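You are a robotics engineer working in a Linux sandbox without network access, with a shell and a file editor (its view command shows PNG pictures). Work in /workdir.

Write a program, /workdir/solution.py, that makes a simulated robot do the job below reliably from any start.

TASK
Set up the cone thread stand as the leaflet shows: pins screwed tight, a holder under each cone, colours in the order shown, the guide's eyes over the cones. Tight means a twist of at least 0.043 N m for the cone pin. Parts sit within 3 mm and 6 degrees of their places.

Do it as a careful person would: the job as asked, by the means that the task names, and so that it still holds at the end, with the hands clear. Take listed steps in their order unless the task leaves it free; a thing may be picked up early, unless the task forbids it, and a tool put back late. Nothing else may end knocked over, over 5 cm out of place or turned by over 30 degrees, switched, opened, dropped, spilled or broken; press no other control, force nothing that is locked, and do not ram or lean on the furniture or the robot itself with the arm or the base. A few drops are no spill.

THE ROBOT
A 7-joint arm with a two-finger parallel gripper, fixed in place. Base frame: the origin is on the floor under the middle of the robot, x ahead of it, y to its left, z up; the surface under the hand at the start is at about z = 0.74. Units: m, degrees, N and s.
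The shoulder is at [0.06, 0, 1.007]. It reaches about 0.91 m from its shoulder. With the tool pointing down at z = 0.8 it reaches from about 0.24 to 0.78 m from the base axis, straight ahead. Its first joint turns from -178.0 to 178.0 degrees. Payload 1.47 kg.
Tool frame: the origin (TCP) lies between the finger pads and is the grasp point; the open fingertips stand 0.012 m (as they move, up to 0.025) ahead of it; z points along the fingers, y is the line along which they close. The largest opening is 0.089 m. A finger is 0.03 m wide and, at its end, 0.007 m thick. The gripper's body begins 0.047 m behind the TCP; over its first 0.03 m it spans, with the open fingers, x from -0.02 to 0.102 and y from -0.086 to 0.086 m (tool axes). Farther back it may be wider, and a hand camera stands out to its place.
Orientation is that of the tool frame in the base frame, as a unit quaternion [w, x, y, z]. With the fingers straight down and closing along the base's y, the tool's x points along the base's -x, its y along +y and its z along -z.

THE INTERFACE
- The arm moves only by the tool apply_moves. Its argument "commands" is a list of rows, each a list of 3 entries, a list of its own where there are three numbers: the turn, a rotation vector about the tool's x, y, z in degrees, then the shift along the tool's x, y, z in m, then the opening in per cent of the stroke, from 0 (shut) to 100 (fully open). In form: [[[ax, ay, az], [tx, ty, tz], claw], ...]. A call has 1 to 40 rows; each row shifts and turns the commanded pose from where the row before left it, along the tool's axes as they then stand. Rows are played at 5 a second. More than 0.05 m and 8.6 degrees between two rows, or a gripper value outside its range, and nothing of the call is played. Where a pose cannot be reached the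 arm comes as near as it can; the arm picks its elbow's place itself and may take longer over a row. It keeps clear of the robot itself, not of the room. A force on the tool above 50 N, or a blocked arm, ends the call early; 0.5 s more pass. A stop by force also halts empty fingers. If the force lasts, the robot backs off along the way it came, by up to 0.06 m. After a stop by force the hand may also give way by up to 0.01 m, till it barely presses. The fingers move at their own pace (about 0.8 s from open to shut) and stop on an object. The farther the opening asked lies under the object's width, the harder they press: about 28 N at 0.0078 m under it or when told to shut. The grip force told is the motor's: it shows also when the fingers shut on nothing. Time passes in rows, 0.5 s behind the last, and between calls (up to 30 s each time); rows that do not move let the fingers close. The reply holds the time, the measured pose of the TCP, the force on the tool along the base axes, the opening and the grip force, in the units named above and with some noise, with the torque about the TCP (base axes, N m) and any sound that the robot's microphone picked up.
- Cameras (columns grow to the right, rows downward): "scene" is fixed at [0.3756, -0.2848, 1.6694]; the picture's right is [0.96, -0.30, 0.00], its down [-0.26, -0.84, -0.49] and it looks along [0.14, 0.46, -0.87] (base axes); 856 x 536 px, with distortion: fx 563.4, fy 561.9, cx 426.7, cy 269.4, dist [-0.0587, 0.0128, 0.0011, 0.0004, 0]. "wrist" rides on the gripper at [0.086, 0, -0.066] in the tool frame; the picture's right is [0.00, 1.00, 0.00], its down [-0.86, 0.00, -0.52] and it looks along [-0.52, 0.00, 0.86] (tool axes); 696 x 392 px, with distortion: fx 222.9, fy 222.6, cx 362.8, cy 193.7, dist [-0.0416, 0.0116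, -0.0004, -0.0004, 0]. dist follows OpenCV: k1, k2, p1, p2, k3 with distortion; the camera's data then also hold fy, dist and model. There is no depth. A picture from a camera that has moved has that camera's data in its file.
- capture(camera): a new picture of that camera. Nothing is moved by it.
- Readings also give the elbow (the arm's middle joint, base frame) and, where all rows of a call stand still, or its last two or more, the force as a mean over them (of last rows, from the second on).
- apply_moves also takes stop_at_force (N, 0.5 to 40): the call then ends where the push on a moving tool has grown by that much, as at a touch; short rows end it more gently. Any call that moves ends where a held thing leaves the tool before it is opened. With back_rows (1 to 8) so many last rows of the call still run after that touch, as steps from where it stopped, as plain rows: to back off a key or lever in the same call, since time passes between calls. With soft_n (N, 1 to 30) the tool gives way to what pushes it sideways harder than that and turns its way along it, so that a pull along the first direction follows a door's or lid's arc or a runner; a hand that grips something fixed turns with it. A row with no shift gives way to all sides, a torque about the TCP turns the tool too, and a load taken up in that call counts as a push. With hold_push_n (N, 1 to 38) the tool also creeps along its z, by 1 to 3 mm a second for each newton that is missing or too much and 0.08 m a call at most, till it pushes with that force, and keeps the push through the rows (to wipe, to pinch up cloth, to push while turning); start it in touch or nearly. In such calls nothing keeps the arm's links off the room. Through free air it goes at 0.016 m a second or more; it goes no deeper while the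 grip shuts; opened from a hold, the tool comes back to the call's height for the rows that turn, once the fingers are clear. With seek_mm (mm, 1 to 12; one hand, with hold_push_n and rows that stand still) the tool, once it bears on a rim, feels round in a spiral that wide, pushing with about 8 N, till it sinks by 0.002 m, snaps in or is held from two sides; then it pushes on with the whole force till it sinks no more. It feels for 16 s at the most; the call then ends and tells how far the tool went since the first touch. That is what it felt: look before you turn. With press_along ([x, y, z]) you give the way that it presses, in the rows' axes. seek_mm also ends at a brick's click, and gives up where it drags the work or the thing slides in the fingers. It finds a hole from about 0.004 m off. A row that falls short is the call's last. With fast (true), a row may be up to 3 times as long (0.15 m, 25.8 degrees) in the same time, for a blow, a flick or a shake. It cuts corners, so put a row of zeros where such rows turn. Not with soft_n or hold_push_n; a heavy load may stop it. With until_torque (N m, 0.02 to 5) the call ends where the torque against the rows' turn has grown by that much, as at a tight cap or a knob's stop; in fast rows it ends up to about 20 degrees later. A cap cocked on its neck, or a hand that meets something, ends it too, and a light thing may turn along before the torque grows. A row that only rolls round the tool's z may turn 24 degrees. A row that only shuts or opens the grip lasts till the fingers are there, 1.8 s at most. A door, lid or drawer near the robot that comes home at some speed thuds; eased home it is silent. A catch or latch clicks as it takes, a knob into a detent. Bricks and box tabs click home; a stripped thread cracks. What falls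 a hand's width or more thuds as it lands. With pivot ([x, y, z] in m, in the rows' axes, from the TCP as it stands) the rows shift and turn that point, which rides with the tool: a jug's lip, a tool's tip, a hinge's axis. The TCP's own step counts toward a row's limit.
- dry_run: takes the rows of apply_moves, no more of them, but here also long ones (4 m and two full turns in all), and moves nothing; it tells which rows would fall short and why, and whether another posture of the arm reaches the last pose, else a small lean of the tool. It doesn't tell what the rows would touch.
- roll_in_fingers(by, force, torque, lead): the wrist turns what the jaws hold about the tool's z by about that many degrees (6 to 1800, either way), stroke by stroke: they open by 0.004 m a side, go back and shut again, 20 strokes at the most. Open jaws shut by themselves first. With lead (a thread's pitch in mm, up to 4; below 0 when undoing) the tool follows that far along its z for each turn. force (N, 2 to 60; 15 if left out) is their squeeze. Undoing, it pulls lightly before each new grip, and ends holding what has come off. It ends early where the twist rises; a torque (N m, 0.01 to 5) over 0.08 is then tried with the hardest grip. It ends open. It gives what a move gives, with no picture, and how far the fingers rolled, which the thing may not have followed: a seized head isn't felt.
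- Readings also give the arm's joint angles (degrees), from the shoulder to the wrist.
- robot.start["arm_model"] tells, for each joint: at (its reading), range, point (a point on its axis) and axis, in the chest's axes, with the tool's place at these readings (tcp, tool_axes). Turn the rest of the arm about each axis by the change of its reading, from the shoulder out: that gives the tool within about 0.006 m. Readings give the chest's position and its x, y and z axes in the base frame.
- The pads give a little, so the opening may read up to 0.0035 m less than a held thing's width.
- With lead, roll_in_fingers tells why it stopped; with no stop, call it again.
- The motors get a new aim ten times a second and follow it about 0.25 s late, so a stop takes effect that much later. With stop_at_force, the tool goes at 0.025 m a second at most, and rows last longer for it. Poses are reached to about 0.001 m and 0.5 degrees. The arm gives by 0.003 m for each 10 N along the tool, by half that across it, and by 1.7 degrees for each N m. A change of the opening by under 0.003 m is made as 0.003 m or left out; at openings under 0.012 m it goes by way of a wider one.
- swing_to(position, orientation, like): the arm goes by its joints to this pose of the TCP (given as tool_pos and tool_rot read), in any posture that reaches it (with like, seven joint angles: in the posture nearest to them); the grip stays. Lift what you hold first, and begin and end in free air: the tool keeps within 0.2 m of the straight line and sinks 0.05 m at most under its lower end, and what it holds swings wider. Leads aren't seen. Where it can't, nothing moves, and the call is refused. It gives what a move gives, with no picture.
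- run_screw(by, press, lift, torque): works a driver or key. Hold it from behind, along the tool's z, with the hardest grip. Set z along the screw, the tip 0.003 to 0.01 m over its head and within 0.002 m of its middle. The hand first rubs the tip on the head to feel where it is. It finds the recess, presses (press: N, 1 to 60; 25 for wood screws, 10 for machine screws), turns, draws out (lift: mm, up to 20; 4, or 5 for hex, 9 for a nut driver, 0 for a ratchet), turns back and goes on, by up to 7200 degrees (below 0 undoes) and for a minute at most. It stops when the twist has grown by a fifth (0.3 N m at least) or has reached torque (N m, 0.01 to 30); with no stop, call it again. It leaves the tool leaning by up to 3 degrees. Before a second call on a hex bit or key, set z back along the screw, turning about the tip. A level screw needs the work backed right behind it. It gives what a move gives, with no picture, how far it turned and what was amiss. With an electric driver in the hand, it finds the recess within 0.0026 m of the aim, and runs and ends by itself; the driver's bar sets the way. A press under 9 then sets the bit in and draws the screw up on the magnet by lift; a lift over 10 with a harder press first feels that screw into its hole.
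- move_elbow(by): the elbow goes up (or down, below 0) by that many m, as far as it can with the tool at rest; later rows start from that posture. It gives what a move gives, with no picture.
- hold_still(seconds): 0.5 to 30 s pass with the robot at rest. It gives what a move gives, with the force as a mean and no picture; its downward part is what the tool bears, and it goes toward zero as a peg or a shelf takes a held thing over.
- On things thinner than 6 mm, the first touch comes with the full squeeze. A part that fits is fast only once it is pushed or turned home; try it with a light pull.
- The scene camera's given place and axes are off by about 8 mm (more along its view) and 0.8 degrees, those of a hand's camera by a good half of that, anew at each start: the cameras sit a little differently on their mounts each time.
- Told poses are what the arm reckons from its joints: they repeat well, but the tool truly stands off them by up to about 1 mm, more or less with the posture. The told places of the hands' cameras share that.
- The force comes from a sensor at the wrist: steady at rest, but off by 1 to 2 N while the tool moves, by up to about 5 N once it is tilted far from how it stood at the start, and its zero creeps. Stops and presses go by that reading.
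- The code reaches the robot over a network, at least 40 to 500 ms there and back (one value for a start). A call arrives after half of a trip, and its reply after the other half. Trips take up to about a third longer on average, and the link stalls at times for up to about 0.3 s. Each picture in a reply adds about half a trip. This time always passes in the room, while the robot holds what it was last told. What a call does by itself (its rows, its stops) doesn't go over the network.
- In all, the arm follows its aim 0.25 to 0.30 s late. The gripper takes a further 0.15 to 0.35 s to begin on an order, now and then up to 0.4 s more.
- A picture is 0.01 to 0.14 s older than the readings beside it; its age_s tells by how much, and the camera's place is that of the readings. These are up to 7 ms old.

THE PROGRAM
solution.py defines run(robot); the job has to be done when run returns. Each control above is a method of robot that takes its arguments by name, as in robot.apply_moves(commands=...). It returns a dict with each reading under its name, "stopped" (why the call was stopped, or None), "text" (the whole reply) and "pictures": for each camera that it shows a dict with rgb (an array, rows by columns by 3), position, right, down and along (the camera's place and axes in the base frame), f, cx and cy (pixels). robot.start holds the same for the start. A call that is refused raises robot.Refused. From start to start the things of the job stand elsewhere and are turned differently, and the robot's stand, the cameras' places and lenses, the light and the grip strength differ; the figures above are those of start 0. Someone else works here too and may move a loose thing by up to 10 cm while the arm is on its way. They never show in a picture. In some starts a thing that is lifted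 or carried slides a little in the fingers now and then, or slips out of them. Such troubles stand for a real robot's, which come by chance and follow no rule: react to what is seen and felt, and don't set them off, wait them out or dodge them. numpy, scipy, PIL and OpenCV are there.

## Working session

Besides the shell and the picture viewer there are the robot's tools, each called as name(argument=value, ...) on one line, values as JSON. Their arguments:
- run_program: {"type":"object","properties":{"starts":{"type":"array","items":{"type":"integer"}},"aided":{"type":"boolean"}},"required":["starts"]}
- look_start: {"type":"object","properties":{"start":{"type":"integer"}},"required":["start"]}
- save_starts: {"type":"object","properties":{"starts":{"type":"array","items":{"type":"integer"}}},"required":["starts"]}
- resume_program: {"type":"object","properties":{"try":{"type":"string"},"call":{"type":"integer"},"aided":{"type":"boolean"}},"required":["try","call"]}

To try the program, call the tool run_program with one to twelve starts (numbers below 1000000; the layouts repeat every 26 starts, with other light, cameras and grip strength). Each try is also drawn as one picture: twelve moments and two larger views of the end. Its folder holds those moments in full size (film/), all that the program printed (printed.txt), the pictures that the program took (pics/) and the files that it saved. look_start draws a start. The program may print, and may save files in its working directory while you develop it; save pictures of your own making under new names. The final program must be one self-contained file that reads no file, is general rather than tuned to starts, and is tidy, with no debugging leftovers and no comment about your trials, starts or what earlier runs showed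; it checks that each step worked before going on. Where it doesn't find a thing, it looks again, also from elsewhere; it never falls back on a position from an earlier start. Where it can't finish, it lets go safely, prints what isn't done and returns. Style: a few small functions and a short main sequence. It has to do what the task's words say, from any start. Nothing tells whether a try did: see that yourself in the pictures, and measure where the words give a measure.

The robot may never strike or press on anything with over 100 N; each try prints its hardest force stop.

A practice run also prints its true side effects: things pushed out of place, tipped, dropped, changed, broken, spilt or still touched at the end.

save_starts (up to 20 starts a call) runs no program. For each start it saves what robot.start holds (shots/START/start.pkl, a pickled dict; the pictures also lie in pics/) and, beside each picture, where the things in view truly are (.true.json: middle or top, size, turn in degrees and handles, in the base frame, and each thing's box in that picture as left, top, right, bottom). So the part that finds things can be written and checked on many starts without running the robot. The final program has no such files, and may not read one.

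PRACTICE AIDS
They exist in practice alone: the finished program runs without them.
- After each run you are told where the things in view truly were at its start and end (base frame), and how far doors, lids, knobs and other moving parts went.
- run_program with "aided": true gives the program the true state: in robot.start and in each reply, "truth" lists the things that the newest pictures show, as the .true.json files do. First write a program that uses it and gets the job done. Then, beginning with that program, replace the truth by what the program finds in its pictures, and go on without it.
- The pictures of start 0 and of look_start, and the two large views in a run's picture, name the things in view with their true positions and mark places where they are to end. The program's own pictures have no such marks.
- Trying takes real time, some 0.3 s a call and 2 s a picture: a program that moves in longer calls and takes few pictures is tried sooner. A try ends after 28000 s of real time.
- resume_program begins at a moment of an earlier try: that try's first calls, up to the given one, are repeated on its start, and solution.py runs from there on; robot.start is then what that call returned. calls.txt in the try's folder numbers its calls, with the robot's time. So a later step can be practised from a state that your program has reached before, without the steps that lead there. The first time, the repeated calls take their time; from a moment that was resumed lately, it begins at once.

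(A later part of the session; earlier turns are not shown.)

View /workdir/tmp/a.png

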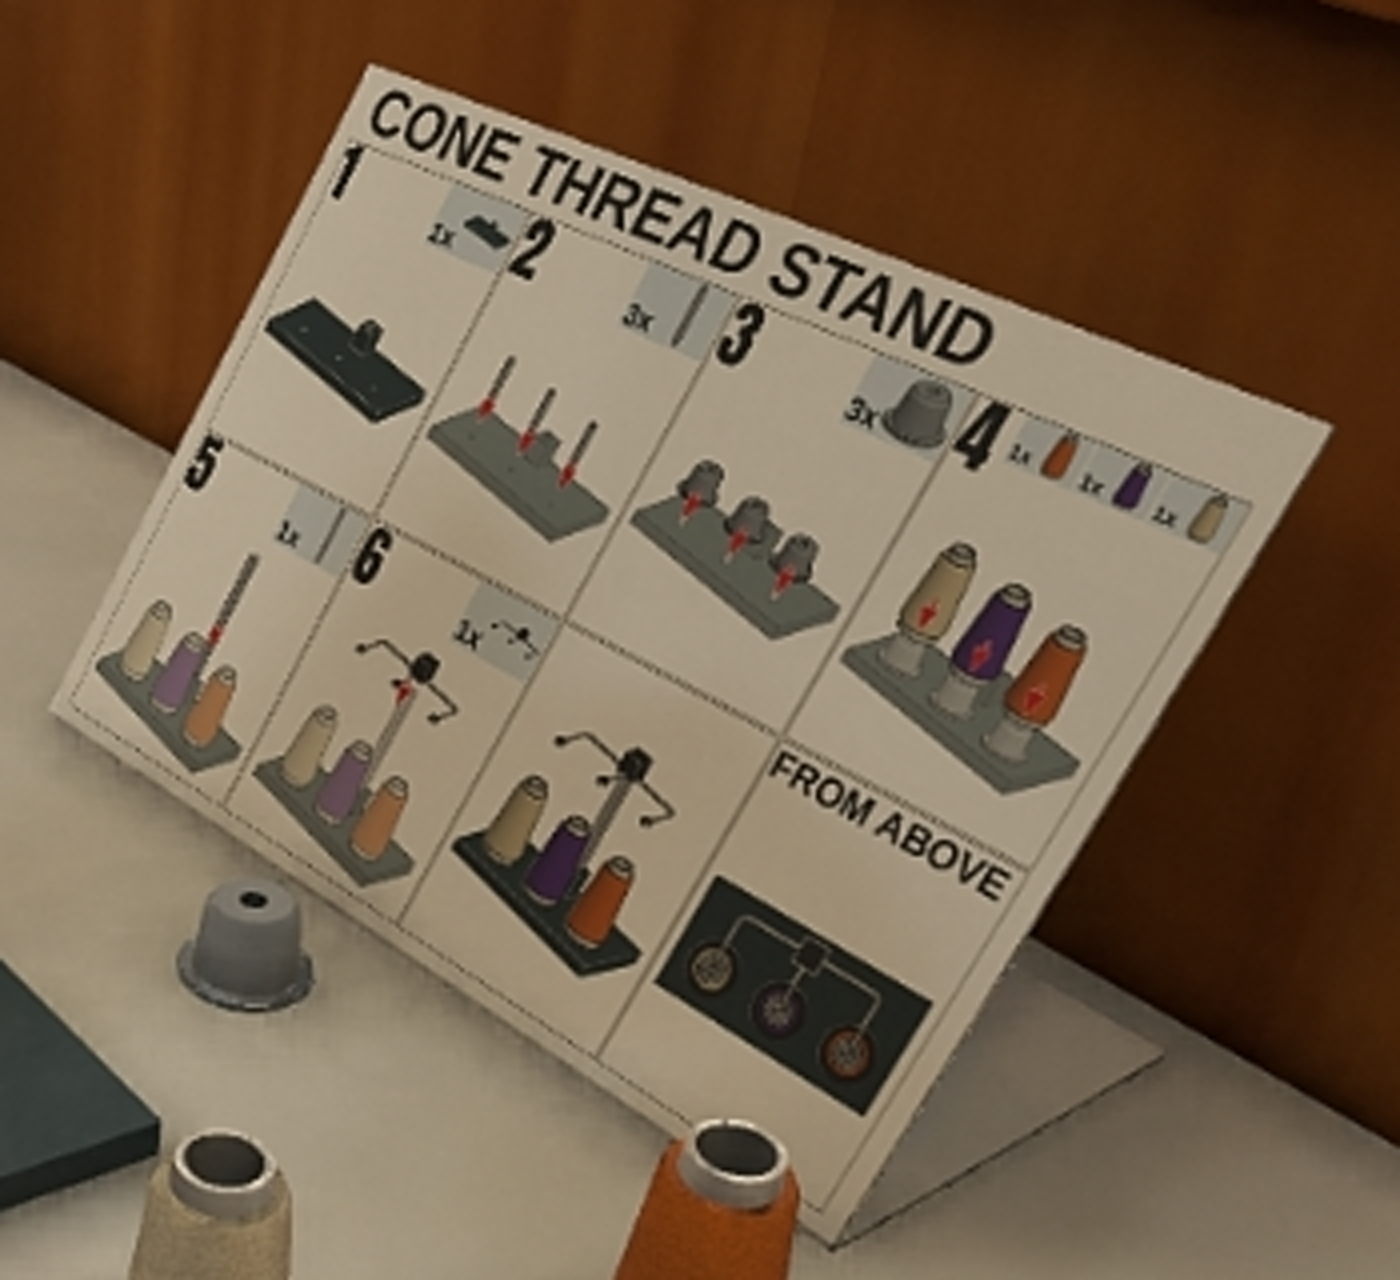

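View /workdir/tmp/b.png

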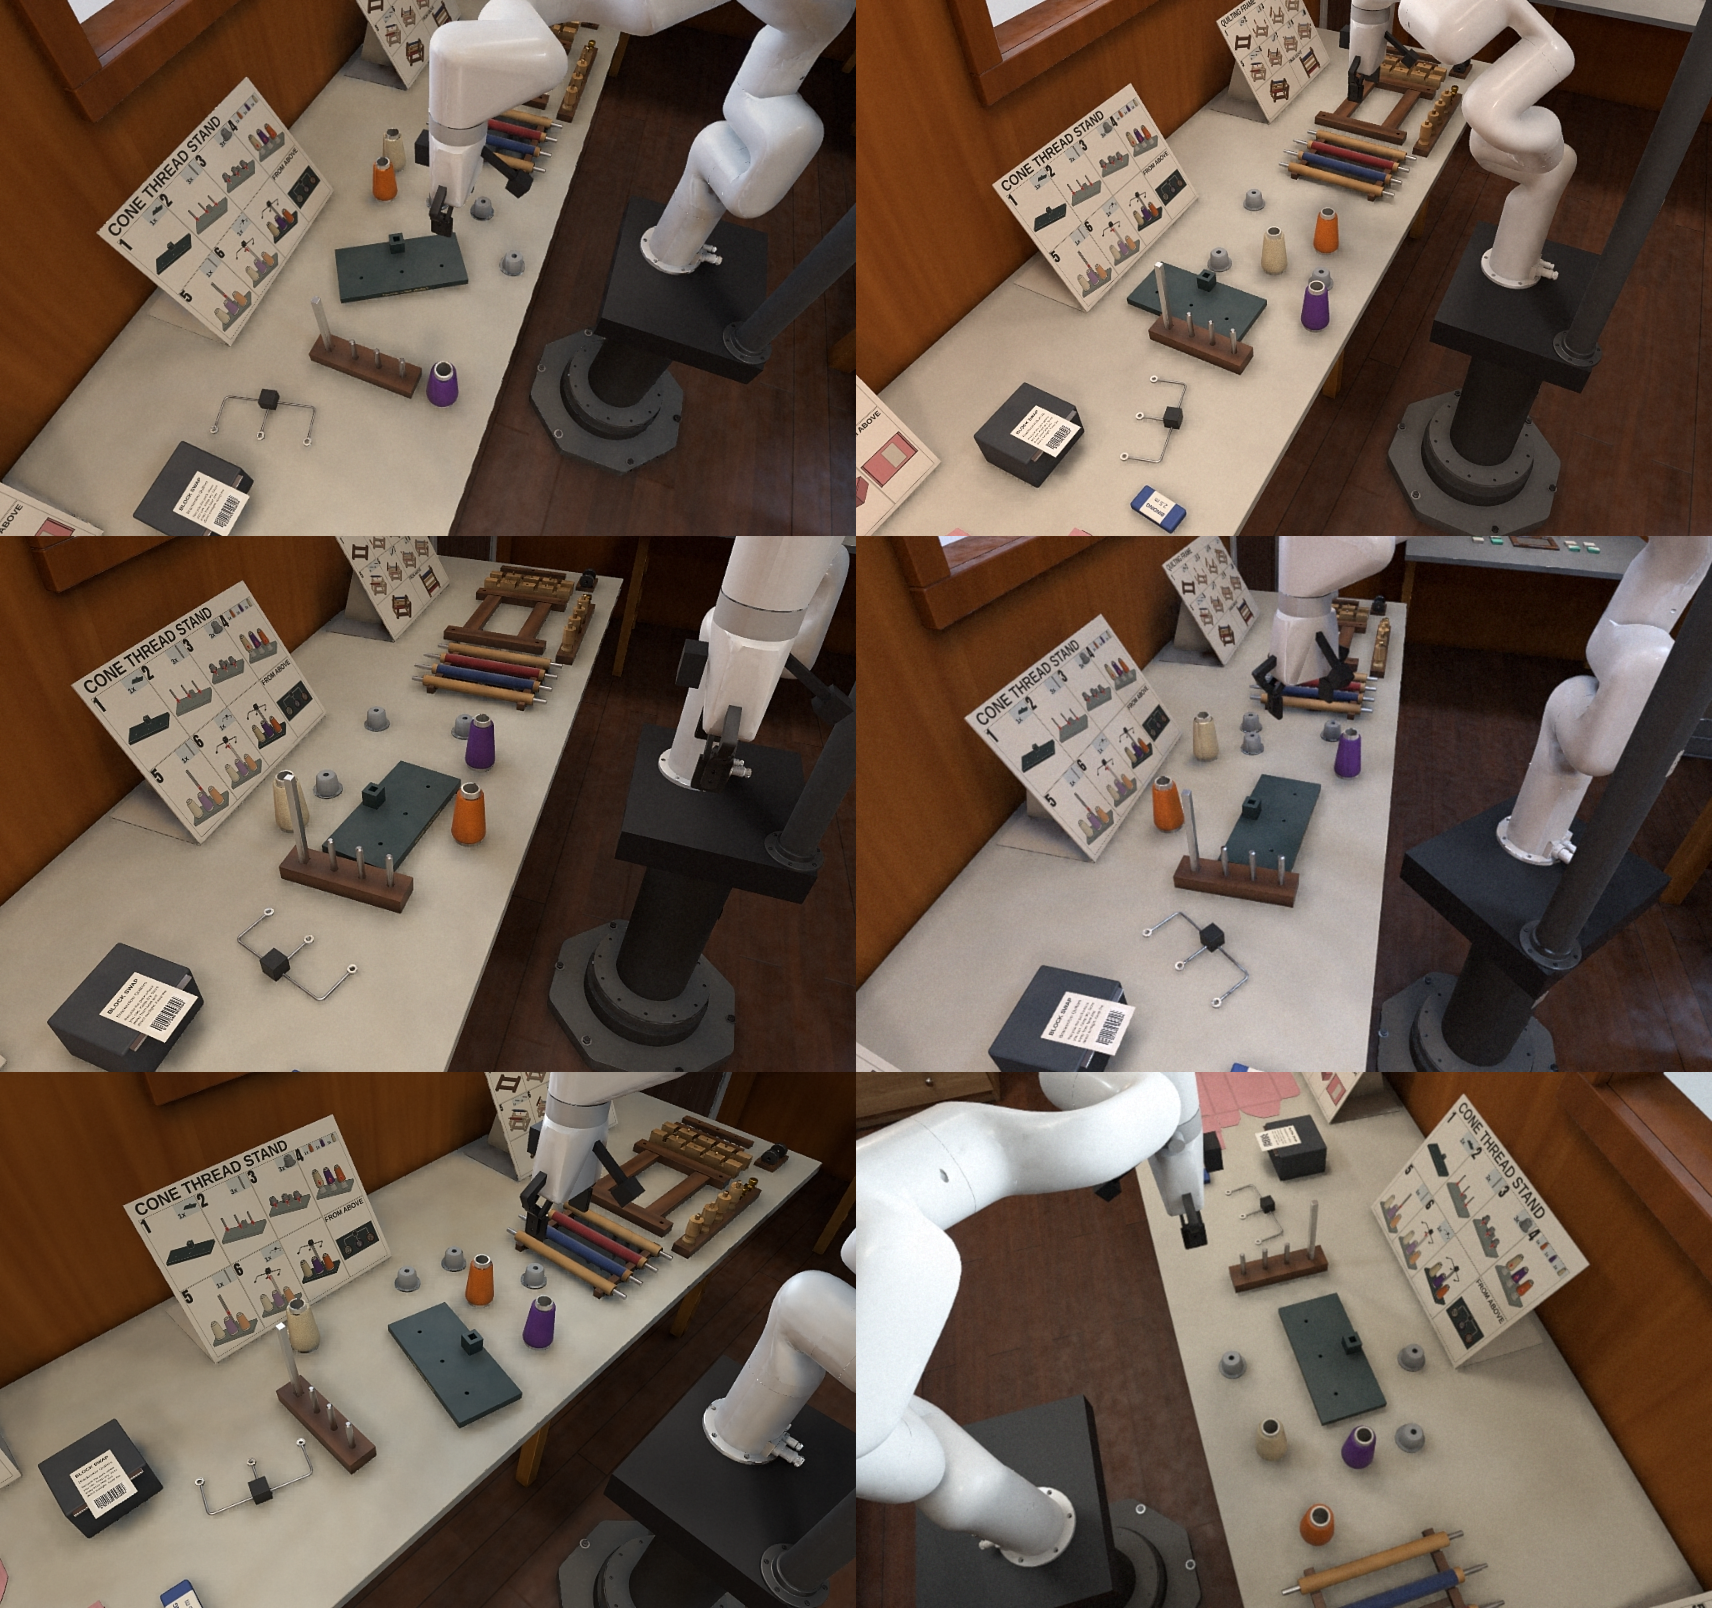

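View /workdir/tmp/c.png

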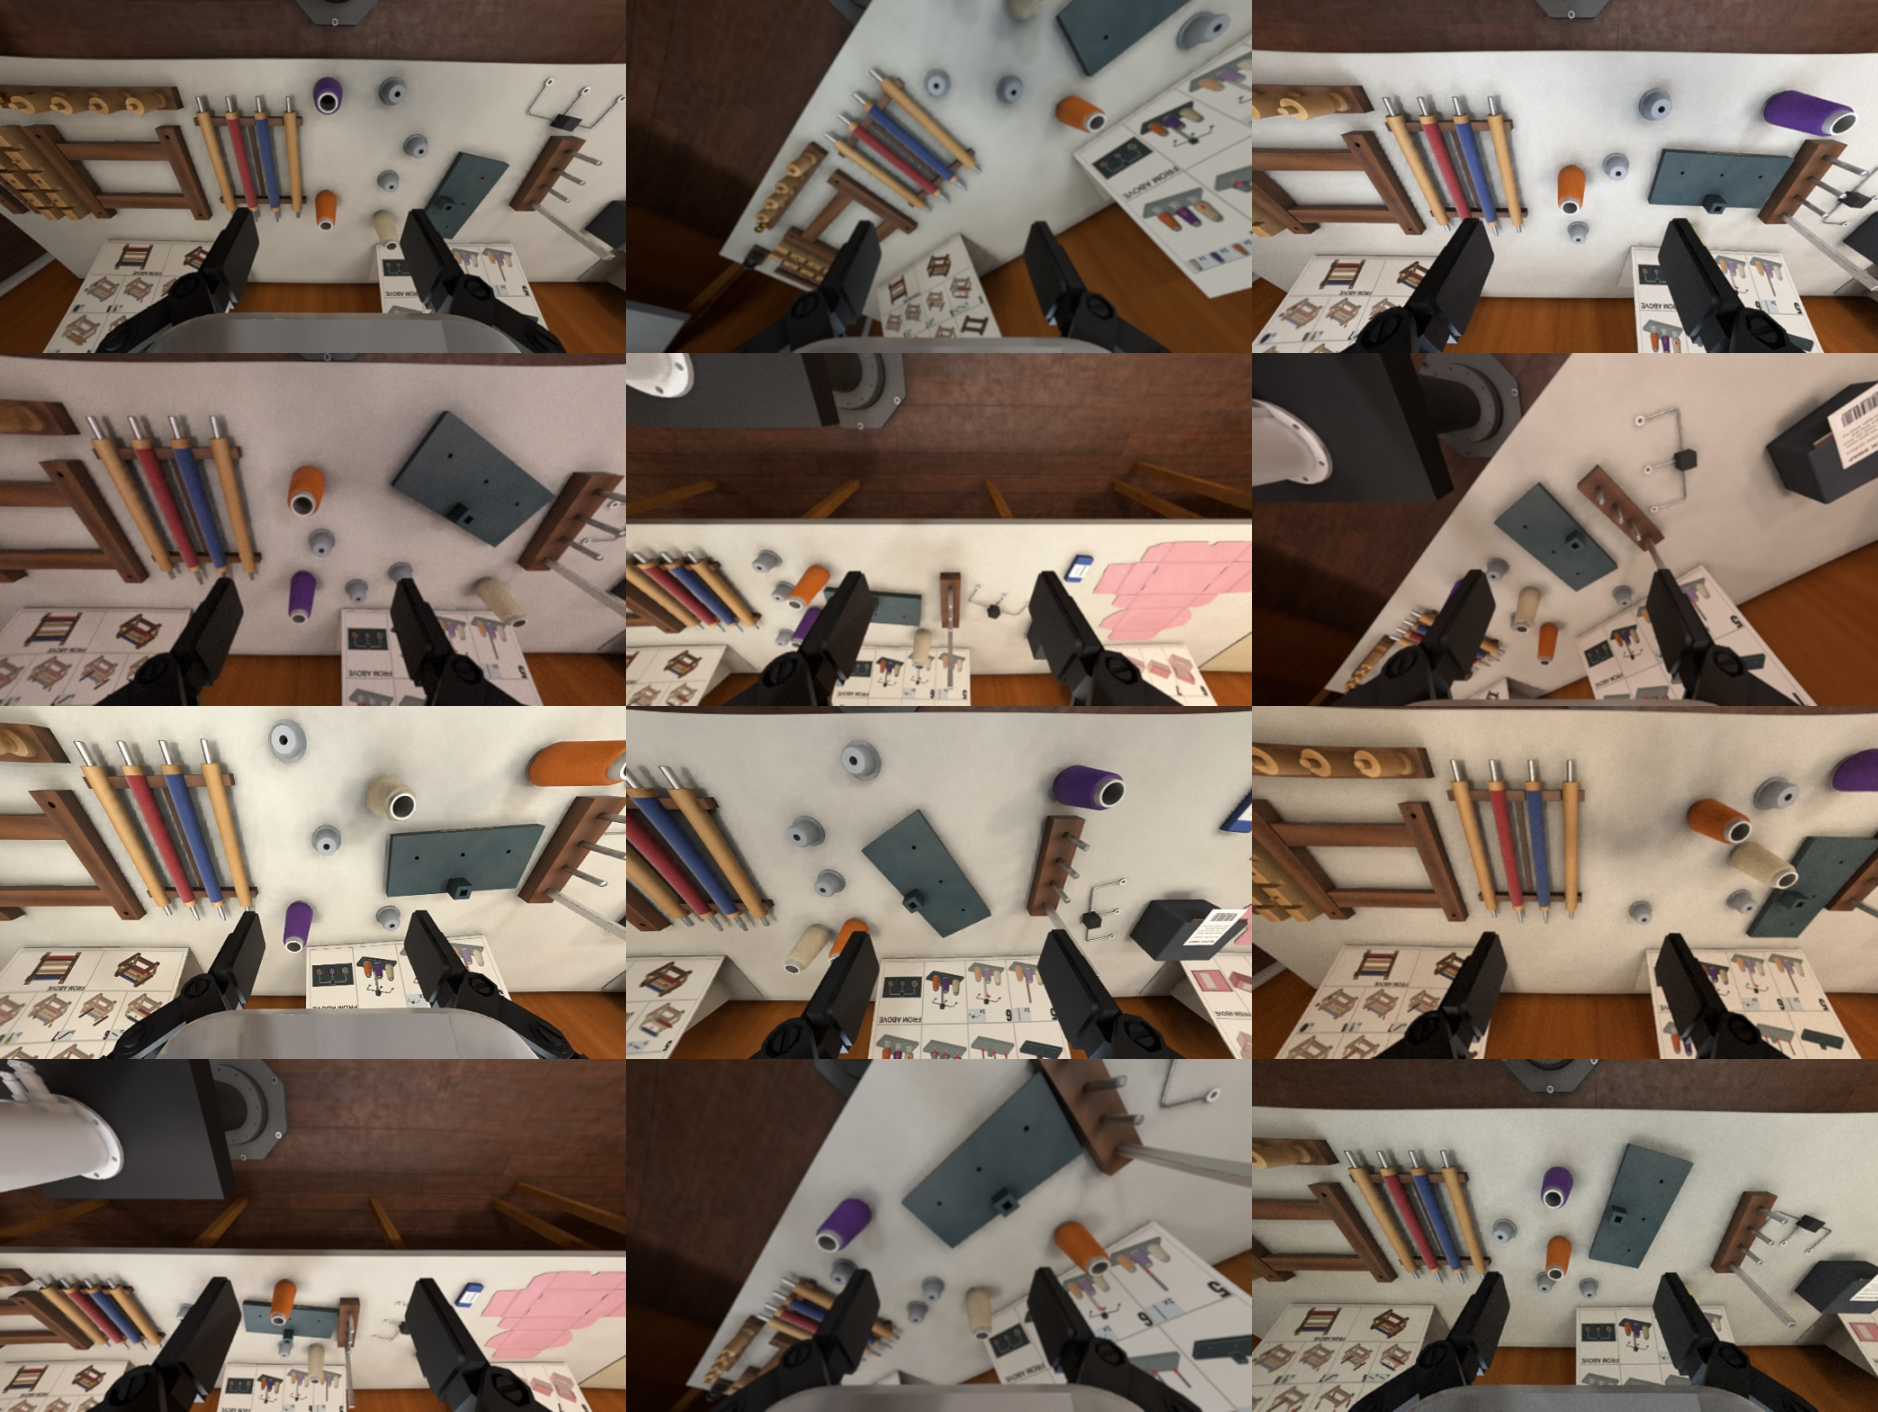

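save_starts(starts=[13,14,15,16,17,18,19,20,21,22,23,24,25,26,27,28])

```text
shots/13: start.pkl, pics/000_scene.true.json, pics/000_wrist.true.json
shots/14: start.pkl, pics/000_scene.true.json, pics/000_wrist.true.json
shots/15: start.pkl, pics/000_scene.true.json, pics/000_wrist.true.json
shots/16: start.pkl, pics/000_scene.true.json, pics/000_wrist.true.json
shots/17: start.pkl, pics/000_scene.true.json, pics/000_wrist.true.json
shots/18: start.pkl, pics/000_scene.true.json, pics/000_wrist.true.json
shots/19: start.pkl, pics/000_scene.true.json, pics/000_wrist.true.json
shots/20: start.pkl, pics/000_scene.true.json, pics/000_wrist.true.json
shots/21: start.pkl, pics/000_scene.true.json, pics/000_wrist.true.json
shots/22: start.pkl, pics/000_scene.true.json, pics/000_wrist.true.json
shots/23: start.pkl, pics/000_scene.true.json, pics/000_wrist.true.json
shots/24: start.pkl, pics/000_scene.true.json, pics/000_wrist.true.json
shots/25: start.pkl, pics/000_scene.true.json, pics/000_wrist.true.json
shots/26: start.pkl, pics/000_scene.true.json, pics/000_wrist.true.json
shots/27: start.pkl, pics/000_scene.true.json, pics/000_wrist.true.json
shots/28: start.pkl, pics/000_scene.true.json, pics/000_wrist.true.json
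```

```bash
cd /workdir; python3 - <<'E'
import json,pickle,numpy as np
from scipy.spatial.transform import Rotation as R
np.set_printoptions(precision=3,suppress=True,linewidth=200)
for s in range(29):
    T={}
    st=pickle.load(open(f'shots/{s}/start.pkl','rb'))
    q=st['tool_rot'];Rt=R.from_quat([q[1],q[2],q[3],q[0]]).as_matrix()
    w=st['pictures']['wrist']
    for c in('scene','wrist'):
        for t in json.load(open(f'shots/{s}/pics/000_{c}.true.json'))['things']:
            T[(t['name'],tuple(t['centre']))]=t
    def g(n): return [t for k,t in sorted(T.items()) if k[0]==n]
    f=lambda t:'(%.2f,%.2f r%.2f)'%(t['centre'][0],t['centre'][1],np.hypot(*t['centre'][:2]))
    print(s,'cam',Rt.T@(w['position']-st['tool_pos']),Rt.T@w['along'],q,'base',[(f(t),t['yaw']) for t in g('cone stand base')],'mast',[(f(t),t['yaw']) for t in g('square mast')],'guide',[(f(t),t['yaw'],t['tilt']) for t in g('thread guide')],
     'maxr',max(np.hypot(*t['centre'][:2]) for t in g('thread cone')+g('cone holder')).round(2),min(np.hypot(*t['centre'][:2]) for t in g('thread cone')+g('cone holder')).round(2),len(g('thread cone')),len(g('cone holder')),len(g('cone pin')))
E
```

```text
0 cam [ 0.087 -0.001 -0.065] [-0.517 -0.     0.856] [0.0, 0.0, 1.0, 0.0] base [('(0.62,0.16 r0.64)', -89.0)] mast [('(0.65,0.38 r0.75)', -90.0)] guide [('(0.58,0.55 r0.80)', -81.0, 0)] maxr 0.77 0.46 3 3 3
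1 cam [ 0.087 -0.    -0.066] [-0.517  0.001  0.856] [0.0, 0.0, 1.0, 0.0] base [('(0.66,0.29 r0.72)', 168.0)] mast [('(0.65,0.47 r0.81)', -90.0)] guide [('(0.43,0.45 r0.62)', -100.0, 0)] maxr 0.73 0.41 3 3 3
2 cam [ 0.088  0.001 -0.065] [-0.518 -0.002  0.856] [0.0, 0.0, 1.0, 0.0] base [('(0.21,0.62 r0.66)', 133.0)] mast [('(0.09,0.76 r0.77)', -45.0)] guide [('(0.04,0.54 r0.54)', 79.0, 0)] maxr 0.79 0.38 3 3 3
3 cam [ 0.085 -0.    -0.066] [-0.517  0.001  0.856] [0.0, 0.0, 1.0, -0.001] base [('(0.57,0.30 r0.65)', -93.0)] mast [('(0.65,0.47 r0.81)', -90.0)] guide [('(0.62,0.65 r0.90)', 176.0, 0)] maxr 0.78 0.45 3 3 3
4 cam [ 0.085 -0.001 -0.065] [-0.517  0.002  0.856] [0.0, 0.0, 1.0, 0.0] base [('(0.52,0.24 r0.57)', -118.0)] mast [('(0.65,0.42 r0.78)', -90.0)] guide [('(0.54,0.54 r0.76)', 4.0, 0)] maxr 0.82 0.51 3 3 3
5 cam [ 0.087 -0.001 -0.066] [-0.517 -0.001  0.856] [0.0, -0.001, 1.0, 0.0] base [('(0.61,0.22 r0.65)', 84.0)] mast [('(0.65,0.42 r0.78)', -90.0)] guide [('(0.60,0.56 r0.82)', -115.0, 0)] maxr 0.82 0.44 3 3 3
6 cam [ 0.085 -0.    -0.065] [-0.517 -0.003  0.856] [0.0, 0.0, 1.0, 0.001] base [('(0.26,0.45 r0.52)', 39.0)] mast [('(0.23,0.62 r0.66)', -45.0)] guide [('(0.09,0.64 r0.65)', 18.0, 0)] maxr 0.73 0.44 3 3 3
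7 cam [ 0.085 -0.001 -0.063] [-0.517  0.001  0.856] [0.0, 0.0, 1.0, 0.0] base [('(0.55,0.24 r0.60)', -86.0)] mast [('(0.60,0.42 r0.74)', -90.0)] guide [('(0.41,0.50 r0.65)', 2.0, 0)] maxr 0.69 0.37 3 3 3
8 cam [ 0.087 -0.    -0.065] [-0.518 -0.001  0.855] [0.0, -0.001, 1.0, 0.0] base [('(0.56,0.25 r0.62)', -147.0)] mast [('(0.60,0.47 r0.77)', -90.0)] guide [('(0.65,0.62 r0.90)', -165.0, 0)] maxr 0.7 0.39 3 3 3
9 cam [ 0.085  0.001 -0.065] [-0.517 -0.001  0.856] [0.0, -0.001, 1.0, 0.0] base [('(0.60,0.38 r0.71)', 179.0)] mast [('(0.60,0.47 r0.77)', -90.0)] guide [('(0.51,0.65 r0.82)', 107.0, 0)] maxr 0.67 0.45 3 3 3
10 cam [ 0.086  0.001 -0.065] [-0.516  0.     0.856] [0.0, 0.001, 1.0, 0.001] base [('(0.52,0.31 r0.61)', -97.0)] mast [('(0.60,0.47 r0.77)', -90.0)] guide [('(0.54,0.62 r0.82)', -16.0, 0)] maxr 0.78 0.45 3 3 3
11 cam [ 0.087  0.001 -0.065] [-0.518 -0.     0.855] [0.0, 0.0, 1.0, 0.0] base [('(0.34,0.37 r0.51)', -49.0)] mast [('(0.30,0.55 r0.63)', -45.0)] guide [('(0.17,0.61 r0.64)', -168.0, 0)] maxr 0.72 0.43 3 3 3
12 cam [ 0.087 -0.001 -0.066] [-0.517  0.002  0.856] [0.0, 0.0, 1.0, 0.0] base [('(0.49,0.23 r0.54)', 166.0)] mast [('(0.60,0.47 r0.77)', -90.0)] guide [('(0.53,0.61 r0.80)', 73.0, 0)] maxr 0.8 0.43 3 3 3
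13 cam [ 0.087  0.001 -0.065] [-0.517  0.002  0.856] [0.0, 0.0, 1.0, 0.0] base [('(0.52,0.36 r0.63)', -82.0)] mast [('(0.60,0.53 r0.80)', -90.0)] guide [('(0.48,0.66 r0.82)', -108.0, 0)] maxr 0.76 0.41 3 3 3
14 cam [ 0.087 -0.001 -0.066] [-0.517 -0.     0.856] [0.0, -0.001, 1.0, 0.0] base [('(0.58,0.30 r0.65)', 162.0)] mast [('(0.60,0.17 r0.62)', -90.0)] guide [('(0.36,0.08 r0.37)', -91.0, 0)] maxr 0.72 0.44 3 3 3
15 cam [ 0.086  0.001 -0.066] [-0.516  0.002  0.857] [0.001, 0.0, 1.0, 0.0] base [('(0.37,0.57 r0.68)', -36.0)] mast [('(0.23,0.69 r0.73)', -45.0)] guide [('(0.16,0.78 r0.80)', 151.0, 0)] maxr 0.76 0.5 3 3 3
16 cam [ 0.085  0.    -0.065] [-0.518 -0.002  0.855] [0.001, -0.001, 1.0, 0.004] base [('(0.57,0.22 r0.61)', 101.0)] mast [('(0.60,0.47 r0.77)', -90.0)] guide [('(0.45,0.60 r0.75)', 120.0, 0)] maxr 0.74 0.38 3 3 3
17 cam [ 0.086  0.    -0.066] [-0.516  0.001  0.856] [0.0, 0.0, 1.0, 0.0] base [('(0.61,0.21 r0.65)', 39.0)] mast [('(0.60,0.38 r0.71)', -90.0)] guide [('(0.71,0.51 r0.87)', 81.0, 0)] maxr 0.72 0.37 3 3 3
18 cam [ 0.086  0.    -0.066] [-0.516 -0.001  0.856] [0.0, 0.0, 1.0, 0.0] base [('(0.57,0.30 r0.65)', -47.0)] mast [('(0.60,0.53 r0.80)', -90.0)] guide [('(0.52,0.68 r0.85)', -152.0, 0)] maxr 0.73 0.4 3 3 3
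19 cam [ 0.087  0.001 -0.066] [-0.517  0.001  0.856] [0.0, 0.0, 1.0, 0.0] base [('(0.63,0.18 r0.66)', -103.0)] mast [('(0.65,0.38 r0.75)', -90.0)] guide [('(0.54,0.51 r0.74)', 167.0, 0)] maxr 0.77 0.42 3 3 3
20 cam [ 0.087  0.001 -0.065] [-0.519 -0.002  0.855] [0.0, 0.0, 1.0, 0.0] base [('(0.30,0.44 r0.53)', -51.0)] mast [('(0.23,0.62 r0.66)', -45.0)] guide [('(0.06,0.68 r0.68)', 124.0, 0)] maxr 0.71 0.36 3 3 3
21 cam [ 0.086 -0.001 -0.065] [-0.516  0.     0.856] [0.002, 0.0, 1.0, -0.001] base [('(0.63,0.31 r0.70)', 5.0)] mast [('(0.65,0.47 r0.81)', -90.0)] guide [('(0.66,0.61 r0.90)', 179.0, 0)] maxr 0.71 0.47 3 3 3
22 cam [ 0.086 -0.001 -0.066] [-0.518 -0.001  0.856] [0.0, -0.001, 1.0, 0.0] base [('(0.54,0.19 r0.57)', -90.0)] mast [('(0.60,0.38 r0.71)', -90.0)] guide [('(0.56,0.48 r0.74)', -21.0, 0)] maxr 0.73 0.41 3 3 3
23 cam [ 0.087 -0.    -0.066] [-0.519 -0.001  0.855] [0.0, -0.001, 1.0, 0.0] base [('(0.55,0.23 r0.59)', -88.0)] mast [('(0.60,0.42 r0.74)', -90.0)] guide [('(0.42,0.54 r0.69)', -92.0, 0)] maxr 0.76 0.42 3 3 3
24 cam [ 0.087  0.001 -0.065] [-0.518  0.002  0.855] [0.0, 0.0, 1.0, -0.001] base [('(0.42,0.31 r0.52)', 46.0)] mast [('(0.44,0.48 r0.65)', -45.0)] guide [('(0.27,0.48 r0.55)', -53.0, 0)] maxr 0.81 0.53 3 3 3
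25 cam [ 0.086  0.    -0.065] [-0.518 -0.     0.855] [-0.001, -0.001, 1.0, 0.0] base [('(0.57,0.22 r0.61)', -79.0)] mast [('(0.60,0.42 r0.74)', -90.0)] guide [('(0.48,0.58 r0.75)', 120.0, 0)] maxr 0.71 0.37 3 3 3
26 cam [ 0.085  0.001 -0.066] [-0.516 -0.     0.857] [0.0, -0.001, 1.0, 0.0] base [('(0.62,0.16 r0.64)', -89.0)] mast [('(0.65,0.38 r0.75)', -90.0)] guide [('(0.58,0.55 r0.80)', -81.0, 0)] maxr 0.77 0.46 3 3 3
27 cam [ 0.086  0.001 -0.065] [-0.517  0.     0.856] [0.001, 0.0, 1.0, 0.0] base [('(0.66,0.29 r0.72)', 168.0)] mast [('(0.65,0.47 r0.81)', -90.0)] guide [('(0.43,0.45 r0.62)', -100.0, 0)] maxr 0.73 0.41 3 3 3
28 cam [ 0.086 -0.001 -0.066] [-0.517 -0.     0.856] [0.0, 0.0, 1.0, -0.001] base [('(0.21,0.62 r0.66)', 133.0)] mast [('(0.09,0.76 r0.77)', -45.0)] guide [('(0.04,0.54 r0.54)', 79.0, 0)] maxr 0.79 0.38 3 3 3
```

```bash
cd /workdir; mkdir -p dev; cat > dev/ex_lib.py <<'E'
import numpy as np, pickle, time
from scipy.spatial.transform import Rotation as Rot
np.set_printoptions(precision=4,suppress=True,linewidth=200)
def quatR(q): return Rot.from_quat([q[1],q[2],q[3],q[0]]).as_matrix()
def down(yaw,tilt=0):
    # yaw: direction in which the camera looks (tool -x)
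    return Rot.from_euler('z',yaw,degrees=True).as_matrix()@Rot.from_euler('y',-tilt,degrees=True).as_matrix()@np.diag([-1.,1,-1])
class H:
    def __init__(s,robot):
        s.r=robot; s.last=robot.start; s.claw=100; s.log=[]
    def call(s,name,show=False,**k):
        t=time.time()
        a=getattr(s.r,name)(**k)
        if 'tool_pos' in a: s.last=a
        if show: print('>>',name,{x:y for x,y in k.items() if x!='commands'},'\n',a['text'],list(a.get('pictures',{})), round(time.time()-t,2))
        return a
    @property
    def p(s): return np.array(s.last['tool_pos'])
    @property
    def R(s): return quatR(s.last['tool_rot'])
    def rows(s,p,R=None,step=0.04,ang=8):
        R=s.R if R is None else R
        rv=Rot.from_matrix(s.R.T@R).as_rotvec()
        d=np.array(p)-s.p
        n=int(max(1,np.ceil(np.linalg.norm(d)/step),np.ceil(np.degrees(np.linalg.norm(rv))/ang)))
        out=[];Rc=s.R
        for i in range(n):
            out.append([list(np.degrees(rv/n)),list(Rc.T@d/n),s.claw]);Rc=Rc@Rot.from_rotvec(rv/n).as_matrix()
        return out
    def go(s,p,R=None,step=0.04,show=False,**k):
        R=s.R if R is None else R
        rows=s.rows(p,R,step)
        a=s.call('apply_moves',show=show,commands=rows,**k)
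        print('go',np.array(p),'err mm',(s.p-p)*1000,'deg',np.degrees(Rot.from_matrix(R.T@s.R).as_rotvec()),a['stopped'],'F',a['ft_force'],'t',a['t'],'q',a['joint angles'])
        return a
    def grip(s,c,show=False):
        s.claw=c
        a=s.call('apply_moves',show=show,commands=[[[0,0,0],[0,0,0],c]])
        print('grip',c,a['grip_width'],a['finger_force'],a['ft_force']);return a
    def snap(s,cam='wrist',tag=''):
        a=s.call('capture',camera=cam); s.log.append((tag,cam,a)); return a
    def save(s): pickle.dump((s.r.start,s.log),open('log.pkl','wb'))
def things(a,name): return [t for t in (a['truth']['things'] if isinstance(a['truth'],dict) else a['truth']) if t['name']==name]
E
cat > dev/ex1.py <<'E'
def run(robot):
    h=H(robot)
    print(type(robot.start['truth']), str(robot.start['truth'])[:300])
    print([x for x in dir(robot) if not x.startswith('_')])
    h.go([0.5,0.157,1.0],down(0),show=True)
    print(h.last.keys())
    a=h.snap(tag='base_far');print(a['text'],a.keys())
    h.go([0.62,0.157,0.88],down(0)); h.snap(tag='base')
    h.go([0.616,0.157,0.88],down(60)); h.snap(tag='base')
    h.go([0.616,0.157,0.88],down(-60)); h.snap(tag='base')
    h.go([0.616,0.157,0.88],down(-130)); h.snap(tag='base')
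    h.go([0.616,0.157,0.88],down(0))
    h.go([0.64,0.157,0.82],down(0)); h.snap(tag='socket')
    h.go([0.60,0.157,0.79],down(0)); h.snap(tag='hole')
    h.go([0.60,0.157,0.9],down(0))
    h.go([0.438,0.192,0.9],down(0))
    h.go([0.438,0.192,0.80],down(0)); h.snap(tag='holder')
    h.go([0.438,0.192,0.9],down(0))
    h.go([0.462,0.02,0.9],down(0))
    h.go([0.462,0.02,0.87],down(0)); h.snap(tag='cone')
    h.go([0.462,0.02,0.97],down(0))
    h.go([0.51,0.375,0.97],down(0));h.snap(tag='pin')
    h.go([0.51,0.375,0.86],down(0));h.snap(tag='pin');h.snap('scene')
    h.go([0.51,0.375,0.86],down(80));h.snap(tag='pin');h.snap('scene')
    h.go([0.52,0.33,0.83],down(80));h.snap(tag='pin')
    h.go([0.51,0.375,0.97],down(45))
    h.go([0.52,0.5,0.97],down(45,20));h.snap(tag='guide')
    h.go([0.57,0.54,0.83],down(45,20));h.snap(tag='guide');h.snap('scene')
    h.go([0.52,0.5,0.97],down(45,20))
    h.go([0.6,0.2,1.05],down(0,20));h.snap(tag='leaflet')
    h.go([0.7,0.2,1.0],down(0,20));h.snap(tag='leaflet')
    h.save()
E
cat dev/ex_lib.py dev/ex1.py > solution.py
```

```text
(no output)
```

run_program(starts=[0], aided=true)

```text
start 0: the program ran to its end; ended at 48 s after 45 calls; force stops 0; side effects: none; picture: runs/004_start0/film.png
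truly, at the start (base frame, m): cone stand base middle [0.616, 0.157, 0.764], turned -89.0 degrees; cone holder middle [0.438, 0.192, 0.757], turned -43.0 degrees; thread cone middle [0.462, 0.02, 0.79], turned -26.0 degrees; cone holder middle [0.697, -0.035, 0.757], turned 73.0 degrees; thread cone middle [0.598, -0.036, 0.79], turned -150.0 degrees; cone holder middle [0.762, 0.109, 0.757], turned -82.0 degrees; thread cone middle [0.492, -0.134, 0.79], turned -65.0 degrees; square mast middle [0.65, 0.375, 0.834], turned -90.0 degrees; thread guide middle [0.584, 0.547, 0.753], turned -81.0 degrees; cone pin middle [0.51, 0.375, 0.784], turned -90.0 degrees; cone pin middle [0.555, 0.375, 0.784], turned -90.0 degrees; cone pin middle [0.6, 0.375, 0.784], turned -90.0 degrees
truly, at the end (base frame, m): cone stand base middle [0.616, 0.157, 0.764], turned -89.0 degrees; cone holder middle [0.438, 0.192, 0.757], turned -43.0 degrees; cone holder middle [0.697, -0.035, 0.757], turned 73.0 degrees; thread cone middle [0.598, -0.036, 0.79], turned -150.0 degrees; cone holder middle [0.762, 0.109, 0.757], turned -82.0 degrees; thread cone middle [0.492, -0.134, 0.79], turned -65.0 degrees; square mast middle [0.65, 0.375, 0.834], turned -90.0 degrees; thread guide middle [0.584, 0.547, 0.753], turned -81.0 degrees; cone pin middle [0.51, 0.375, 0.784], turned -90.0 degrees; cone pin middle [0.555, 0.375, 0.784], turned -90.0 degrees; cone pin middle [0.6, 0.375, 0.784], turned -90.0 degrees; cone stand leaflet middle [0.925, 0.276, 0.873], turned -90.0 degrees
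truly, parts that move: pink mailer right inner wall turns from 90 (shut) to 0 (open) degrees: 0 at the start, 0 to 0 on the way, 0 at the end; pink mailer right wall top turns from 90 (shut) to 0 (open) degrees: 0 at the start, 0 to 0 on the way, 0 at the end; pink mailer right outer wall turns from 90 (shut) to 0 (open) degrees: -0 at the start, -0 to -0 on the way, -0 at the end; pink mailer right back ear turns from 90 (shut) to 0 (open) degrees: 0 at the start, 0 to 0 on the way, 0 at the end
[0.438 0.192 0.9  ] err mm [-0.7 -0.6  0.6] deg [-0.1146  0.      0.    ] None F [1.0, -0.2, -0.3] t 22.9 q [-45.8, 95.3, 114.4, 125.5, -79.7, 112.8, -99.5]
go [0.438 0.192 0.8  ] err mm [-0.6  0.8 -0.4] deg [ 0.      0.3438 -0.1146] None F [0.3, 0.2, -0.1] t 24.1 q [-51.2, 98.7, 99.4, 130.7, -90.3, 102.9, -101.3]
go [0.438 0.192 0.9  ] err mm [-0.4  0.2  0.1] deg [-0.1146  0.2292 -0.1146] None F [0.4, 0.1, -0.3] t 25.6 q [-47.1, 92.1, 112.8, 125.4, -77.9, 109.6, -100.1]
go [0.462 0.02  0.9  ] err mm [-0.7 -0.6  0.5] deg [-0.2292 -0.3438  0.2292] None F [0.3, -0.3, -0.1] t 27.3 q [-71.6, 99.1, 116.5, 129.7, -79.8, 115.7, -121.5]
go [0.462 0.02  0.87 ] err mm [ 0.6 -0.3 -0.2] deg [0.4584 0.     0.3438] None F [0.0, -0.1, -0.5] t 28.1 q [-74.3, 97.6, 110.8, 131.7, -82.0, 110.9, -122.3]
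go [0.462 0.02  0.97 ] err mm [-0.5 -0.1  0.9] deg [-0.3438  0.     -0.2292] None F [0.2, 0.2, -0.4] t 29.5 q [-69.5, 88.7, 122.6, 122.5, -69.7, 116.0, -122.0]
go [0.51  0.375 0.97 ] err mm [ 0.4 -0.2 -1.8] deg [0.4584 0.2292 0.    ] None F [0.2, -0.5, -0.1] t 31.9 q [-9.2, 72.5, 103.0, 80.9, -74.2, 105.6, -104.2]
go [0.51  0.375 0.86 ] err mm [-1.1  1.   0.1] deg [ 0.     -0.1146 -0.2292] None F [0.0, 0.3, 0.1] t 33.3 q [-13.4, 81.4, 96.7, 91.2, -81.2, 96.4, -101.4]
go [0.51  0.375 0.86 ] err mm [ 0.7  0.1 -0.2] deg [ 0.1332 -0.3371  5.6872] None F [0.1, 0.2, -0.1] t 36.3 q [-12.8, 86.8, 101.5, 91.2, -86.6, 101.1, -175.3]
go [0.52 0.33 0.83] err mm [-9.5 44.6 29. ] deg [ 0.1474 -0.1756  5.6872] None F [0.1, -0.2, -0.7] t 37.4 q [-12.3, 89.3, 103.7, 91.3, -89.1, 103.5, -175.1]
go [0.51  0.375 0.97 ] err mm [ 0.9 -1.   0. ] deg [-0.0182 -0.2556  0.3332] None F [0.2, -0.1, 0.0] t 39.0 q [-7.9, 79.1, 110.5, 81.4, -81.8, 111.4, -147.6]
go [0.52 0.5  0.97] err mm [-1.7  0.1 -1. ] deg [-0.0347  0.4393 -0.2159] None F [0.0, 0.2, 0.1] t 40.4 q [0.8, 81.3, 107.2, 81.7, -96.0, 92.7, -142.7]
go [0.57 0.54 0.83] err mm [0.1 1.2 1.2] deg [ 0.0693 -0.1434 -0.2788] None F [0.1, -0.1, 0.6] t 42.0 q [8.9, 91.4, 97.7, 68.1, -104.8, 79.5, -148.3]
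go [0.52 0.5  0.97] err mm [ 1.2 -1.6 -0.6] deg [-0.2499 -0.1841 -0.0075] None F [0.1, 0.0, 0.3] t 43.7 q [0.1, 81.6, 107.3, 82.3, -96.2, 92.1, -142.7]
go [0.6  0.2  1.05] err mm [-1.6  1.3  0.4] deg [-0.0398 -0.0359 -0.2256] None F [-0.9, 0.6, 0.5] t 46.0 q [-35.1, 76.7, 119.0, 98.1, -90.8, 107.9, -116.8]
go [0.7 0.2 1. ] err mm [ 0.8 -1.6 -0.1] deg [0.0796 0.3028 0.4515] None F [0.2, 0.6, 0.6] t 47.4 q [-26.3, 79.1, 110.3, 79.6, -99.0, 100.2, -127.4]
```

```bash
cd /workdir/runs/004_start0; ls . pics film; head -c 5000 printed.txt; cat calls.txt | head -20
```

```text
.:
calls.txt
film
film.png
log.pkl
pics
printed.txt
solution.py

film:
00_0s.png
01_6s.png
02_13s.png
03_19s.png
04_24s.png
05_29s.png
06_34s.png
07_36s.png
08_42s.png
09_42s.png
10_47s.png
11_48s.png

pics:
000_scene.json
000_scene.png
000_wrist.json
000_wrist.png
002_wrist.json
002_wrist.png
004_wrist.json
004_wrist.png
007_wrist.json
007_wrist.png
009_wrist.json
009_wrist.png
012_wrist.json
012_wrist.png
016_wrist.json
016_wrist.png
018_wrist.json
018_wrist.png
023_wrist.json
023_wrist.png
027_wrist.json
027_wrist.png
031_wrist.json
031_wrist.png
033_wrist.json
033_wrist.png
034_scene.json
034_scene.png
036_wrist.json
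036_wrist.png
037_scene.json
037_scene.png
039_wrist.json
039_wrist.png
042_wrist.json
042_wrist.png
045_wrist.json
045_wrist.png
046_scene.json
046_scene.png
049_wrist.json
049_wrist.png
052_wrist.json
052_wrist.png
<class 'list'> [{'name': 'cone stand base', 'centre': [0.616, 0.157, 0.764], 'size': [0.25, 0.122, 0.048], 'yaw': -89.0, 'tilt': 0, 'foot_top_z': [0.74, 0.788]}, {'name': 'cone holder', 'centre': [0.438, 0.192, 0.757], 'size': [0.052, 0.049, 0.034], 'yaw': -43.0, 'tilt': 0, 'foot_top_z': [0.74, 0.774]}, {'name': '
['Refused', 'start']
>> apply_moves {} 
 t: 1.4
tool_pos: [0.5009, 0.1565, 0.9994]
tool_rot: [0.0, -0.001, 1.0, 0.001]
ft_force: [0.1, -0.1, -0.1]
moment: [0.01, 0.0, -0.01]
grip_width: 0.0887
finger_force: 0.1
joint angles: [28.4, -1.5, -8.8, 113.3, -0.1, 68.2, -160.5]
elbow: [0.1033, 0.0139, 1.301]
joints allow a turn about the tool's z of: [330.0, -10.0]
chest position: [-0.0, 0.0001, 1.0069]
chest axes: [[1.0, 0.0, -0.0001], [0.0, 1.0, 0.0], [0.0001, 0.0, 1.0]] [] 0.56
go [0.5   0.157 1.   ] err mm [ 0.9 -0.5 -0.6] deg [-0.1146  0.     -0.1146] None F [0.1, -0.1, -0.1] t 1.4 q [28.4, -1.5, -8.8, 113.3, -0.1, 68.2, -160.5]
dict_keys(['stopped', 'text', 't', 'tool_pos', 'tool_rot', 'ft_force', 'moment', 'grip_width', 'finger_force', 'joint angles', 'elbow', "joints allow a turn about the tool's z of", 'chest position', 'chest axes', 'truth', 'pictures'])
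taken dict_keys(['stopped', 'text', 'taken', 'truth', 'pictures'])
go [0.62  0.157 0.88 ] err mm [ 0.5 -0.5  0. ] deg [0. 0. 0.] None F [0.6, -0.4, 0.0] t 3.2 q [23.0, 26.3, -8.8, 96.7, 4.6, 57.4, -167.4]
go [0.616 0.157 0.88 ] err mm [-0.5 -0.3 -0.5] deg [-0.0573  0.0993  8.8171] None F [0.3, -0.1, 0.3] t 6.5 q [-35.4, 92.5, 109.9, 92.0, -91.9, 110.0, -175.3]
go [0.616 0.157 0.88 ] err mm [ 0.  -1.7  0. ] deg [ 0.0992 -0.0573  0.0015] None F [0.5, 0.1, -0.3] t 10.8 q [-35.2, 93.4, 110.9, 92.0, -92.9, 111.0, -64.3]
go [0.616 0.157 0.88 ] err mm [-0.5  0.6 -0.3] deg [-0.1038 -0.0484  0.0977] None F [0.4, -0.3, -0.4] t 13.4 q [-34.6, 94.6, 111.9, 92.2, -94.2, 112.0, 5.9]
go [0.616 0.157 0.88 ] err mm [-0.5  0.6 -0.3] deg [-0.2292  0.     -0.3438] None F [0.5, 0.1, -0.3] t 17.6 q [-35.3, 92.9, 110.2, 92.1, -92.2, 110.1, -124.4]
go [0.64  0.157 0.82 ] err mm [0.6 0.  0.2] deg [0.2292 0.2292 0.3438] None F [0.4, 0.0, -0.1] t 18.7 q [-33.8, 96.5, 105.4, 88.2, -97.2, 105.4, -127.1]
go [0.6   0.157 0.79 ] err mm [-0.7 -0.1 -0.5] deg [-0.1146 -0.573   0.    ] None F [0.4, 0.2, -0.3] t 19.8 q [-41.0, 99.7, 101.6, 100.8, -98.0, 102.7, -122.2]
go [0.6   0.157 0.9  ] err mm [ 1.4 -0.1  0.5] deg [0.1146 0.     0.    ] None F [0.4, -0.4, -0.6] t 21.2 q [-36.6, 90.4, 111.0, 94.1, -88.9, 111.0, -122.4]
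go [0.438 0.192 0.9  ] err mm [-0.7 -0.6  0.6] deg [-0.1146  0.      0.    ] None F [1.0, -0.2, -0.3] t 22.9 q [-45.8, 95.3, 114.4, 125.5, -79.7, 112.8, -99.5]
go [0.438 0.192 0.8  ] err mm [-0.6  0.8 -0.4] deg [ 0.      0.3438 -0.1146] None F [0.3, 0.2, -0.1] t 24.1 q [-51.2, 98.7, 99.4, 130.7, -90.3, 102.9, -101.3]
go [0.438 0.192 0.9  ] err mm [-0.4  0.2  0.1] deg [-0.1146  0.2292 -0.1146] None F [0.4, 0.1, -0.3] t 25.6 q [-47.1, 92.1, 112.8, 125.4, -77.9, 109.6, -100.1]
go [0.462 0.02  0.9  ] err mm [-0.7 -0.6  0.5] deg [-0.2292 -0.3438  0.2292] None F [0.3, -0.3, -0.1] t 27.3 q [-71.6, 99.1, 116.5, 129.7, -79.8, 115.7, -121.5]
go [0.462 0.02  0.87 ] err mm [ 0.6 -0.3 -0.2] deg [0.4584 0.     0.3438] None F [0.0, -0.1, -0.5] t 28.1 q [-74.3, 97.6, 110.8, 131.7, -82.0, 110.9, -122.3]
go [0.462 0.02  0.97 ] err mm [-0.5 -0.1  0.9] deg [-0.3438  0.     -0.2292] None F [0.2, 0.2, -0.4] t 29.5 q [-69.5, 88.7, 122.6, 122.5, -69.7, 116.0, -122.0]
go [0.51  0.375 0.97 ] err mm [ 0.4 -0.2 -1.8] deg [0.4584 0.2292 0.    ] None F [0.2, -0.5, -0.1] t 31.9 q [-9.2, 72.5, 103.0, 80.9, -74.2, 105.6, -104.2]
go [0.51  0.375 0.86 ] err mm [-1.1  1.   0.1] deg [ 0.     -0.1146 -0.2292] None F [0.0, 0.3, 0.1] t 33.3 q [-13.4, 81.4, 96.7, 91.2, -81.2, 96.4, -101.4]
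go [0.51  0.375 0.86 ] err mm [ 0.7  0.1 -0.2] deg [ 0.1332 -0.3371  5.6872] None F [0.1, 0.2, -0.1] t 36.3 q [-12.8, 86.8, 101.5, 91.2, -86.6, 101.1, -175.3]
go [0.52 0.33 0.83] err mm [-9.5 44.6 29. ] deg [ 0.1474 -0.1756  5.6872] None F [0.1, -0.2, -0.7] t 37.4 q [-12.3, 89.3, 103.7, 91.3, -89.1, 103.5, -175.1]
go [0.51  0.375 0.97 ] err mm [ 0.9 -1.   0. ] deg [-0.0182 -0.2556  0.3332] None F [0.2, -0.1, 0.0] t 39.0 q [-7.9, 79.1, 110.5, 81.4, -81.8, 111.4, -147.6]
go [0.52 0.5  0.97] err mm [-1.7  0.1 -1. ] deg [-0.0347  0.4393 -0.2159] None F [0.0, 0.2, 0.1] t 40.4 q [0.8, 81.3, 107.2, 81.7, -96.0, 92.7, -142.7]
go [0.57 0.54 0.83] err mm [0.1 1.2 1.2] deg [ 0.0693 -0.1434 -0.2788] None F [0.1, -0.1, 0.6] t 42.0 q [8.9, 91.4, 97.7, 68.1, -104.8, 79.5, -148.3]
go [0.52 0.5  0.97] err mm [ 1.2 -1.6 -0.6] deg [-0.2499 -0.1841 -0.0075] None F [0.1, 0.0, 0.3] t 43.7 q [0.1, 81.6, 107.3, 82.3, -96.2, 92.1, -142.7]
go [0.6  0.2  1.05] err mm [-1.6  1.3  0.4] deg [-0.0398 -0.0359 -0.2256] None F [-0.9, 0.6, 0.5] t 46.0 q [-35.1, 76.7, 119.0, 98.1, -90.8, 107.9, -116.8]
go [0.7 0.2 1. ] err mm [ 0.8 -1.6 -0.1] deg [0.0796 0.3028 0.4515] None F [0.2, 0.6, 0.6] t 47.4 q [-26.3, 79.1, 110.3, 79.6, -99.0, 100.2, -127.4]
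1 1.4 s apply_moves
2 1.5 s capture
3 3.2 s apply_moves
4 3.3 s capture
5 6.5 s apply_moves
6 6.6 s capture
7 10.8 s apply_moves
8 10.9 s capture
9 13.4 s apply_moves
10 13.5 s capture
11 17.6 s apply_moves
12 18.7 s apply_moves
13 18.8 s capture
14 19.8 s apply_moves
15 19.9 s capture
16 21.2 s apply_moves
17 22.9 s apply_moves
18 24.1 s apply_moves
19 24.2 s capture
20 25.6 s apply_moves
```

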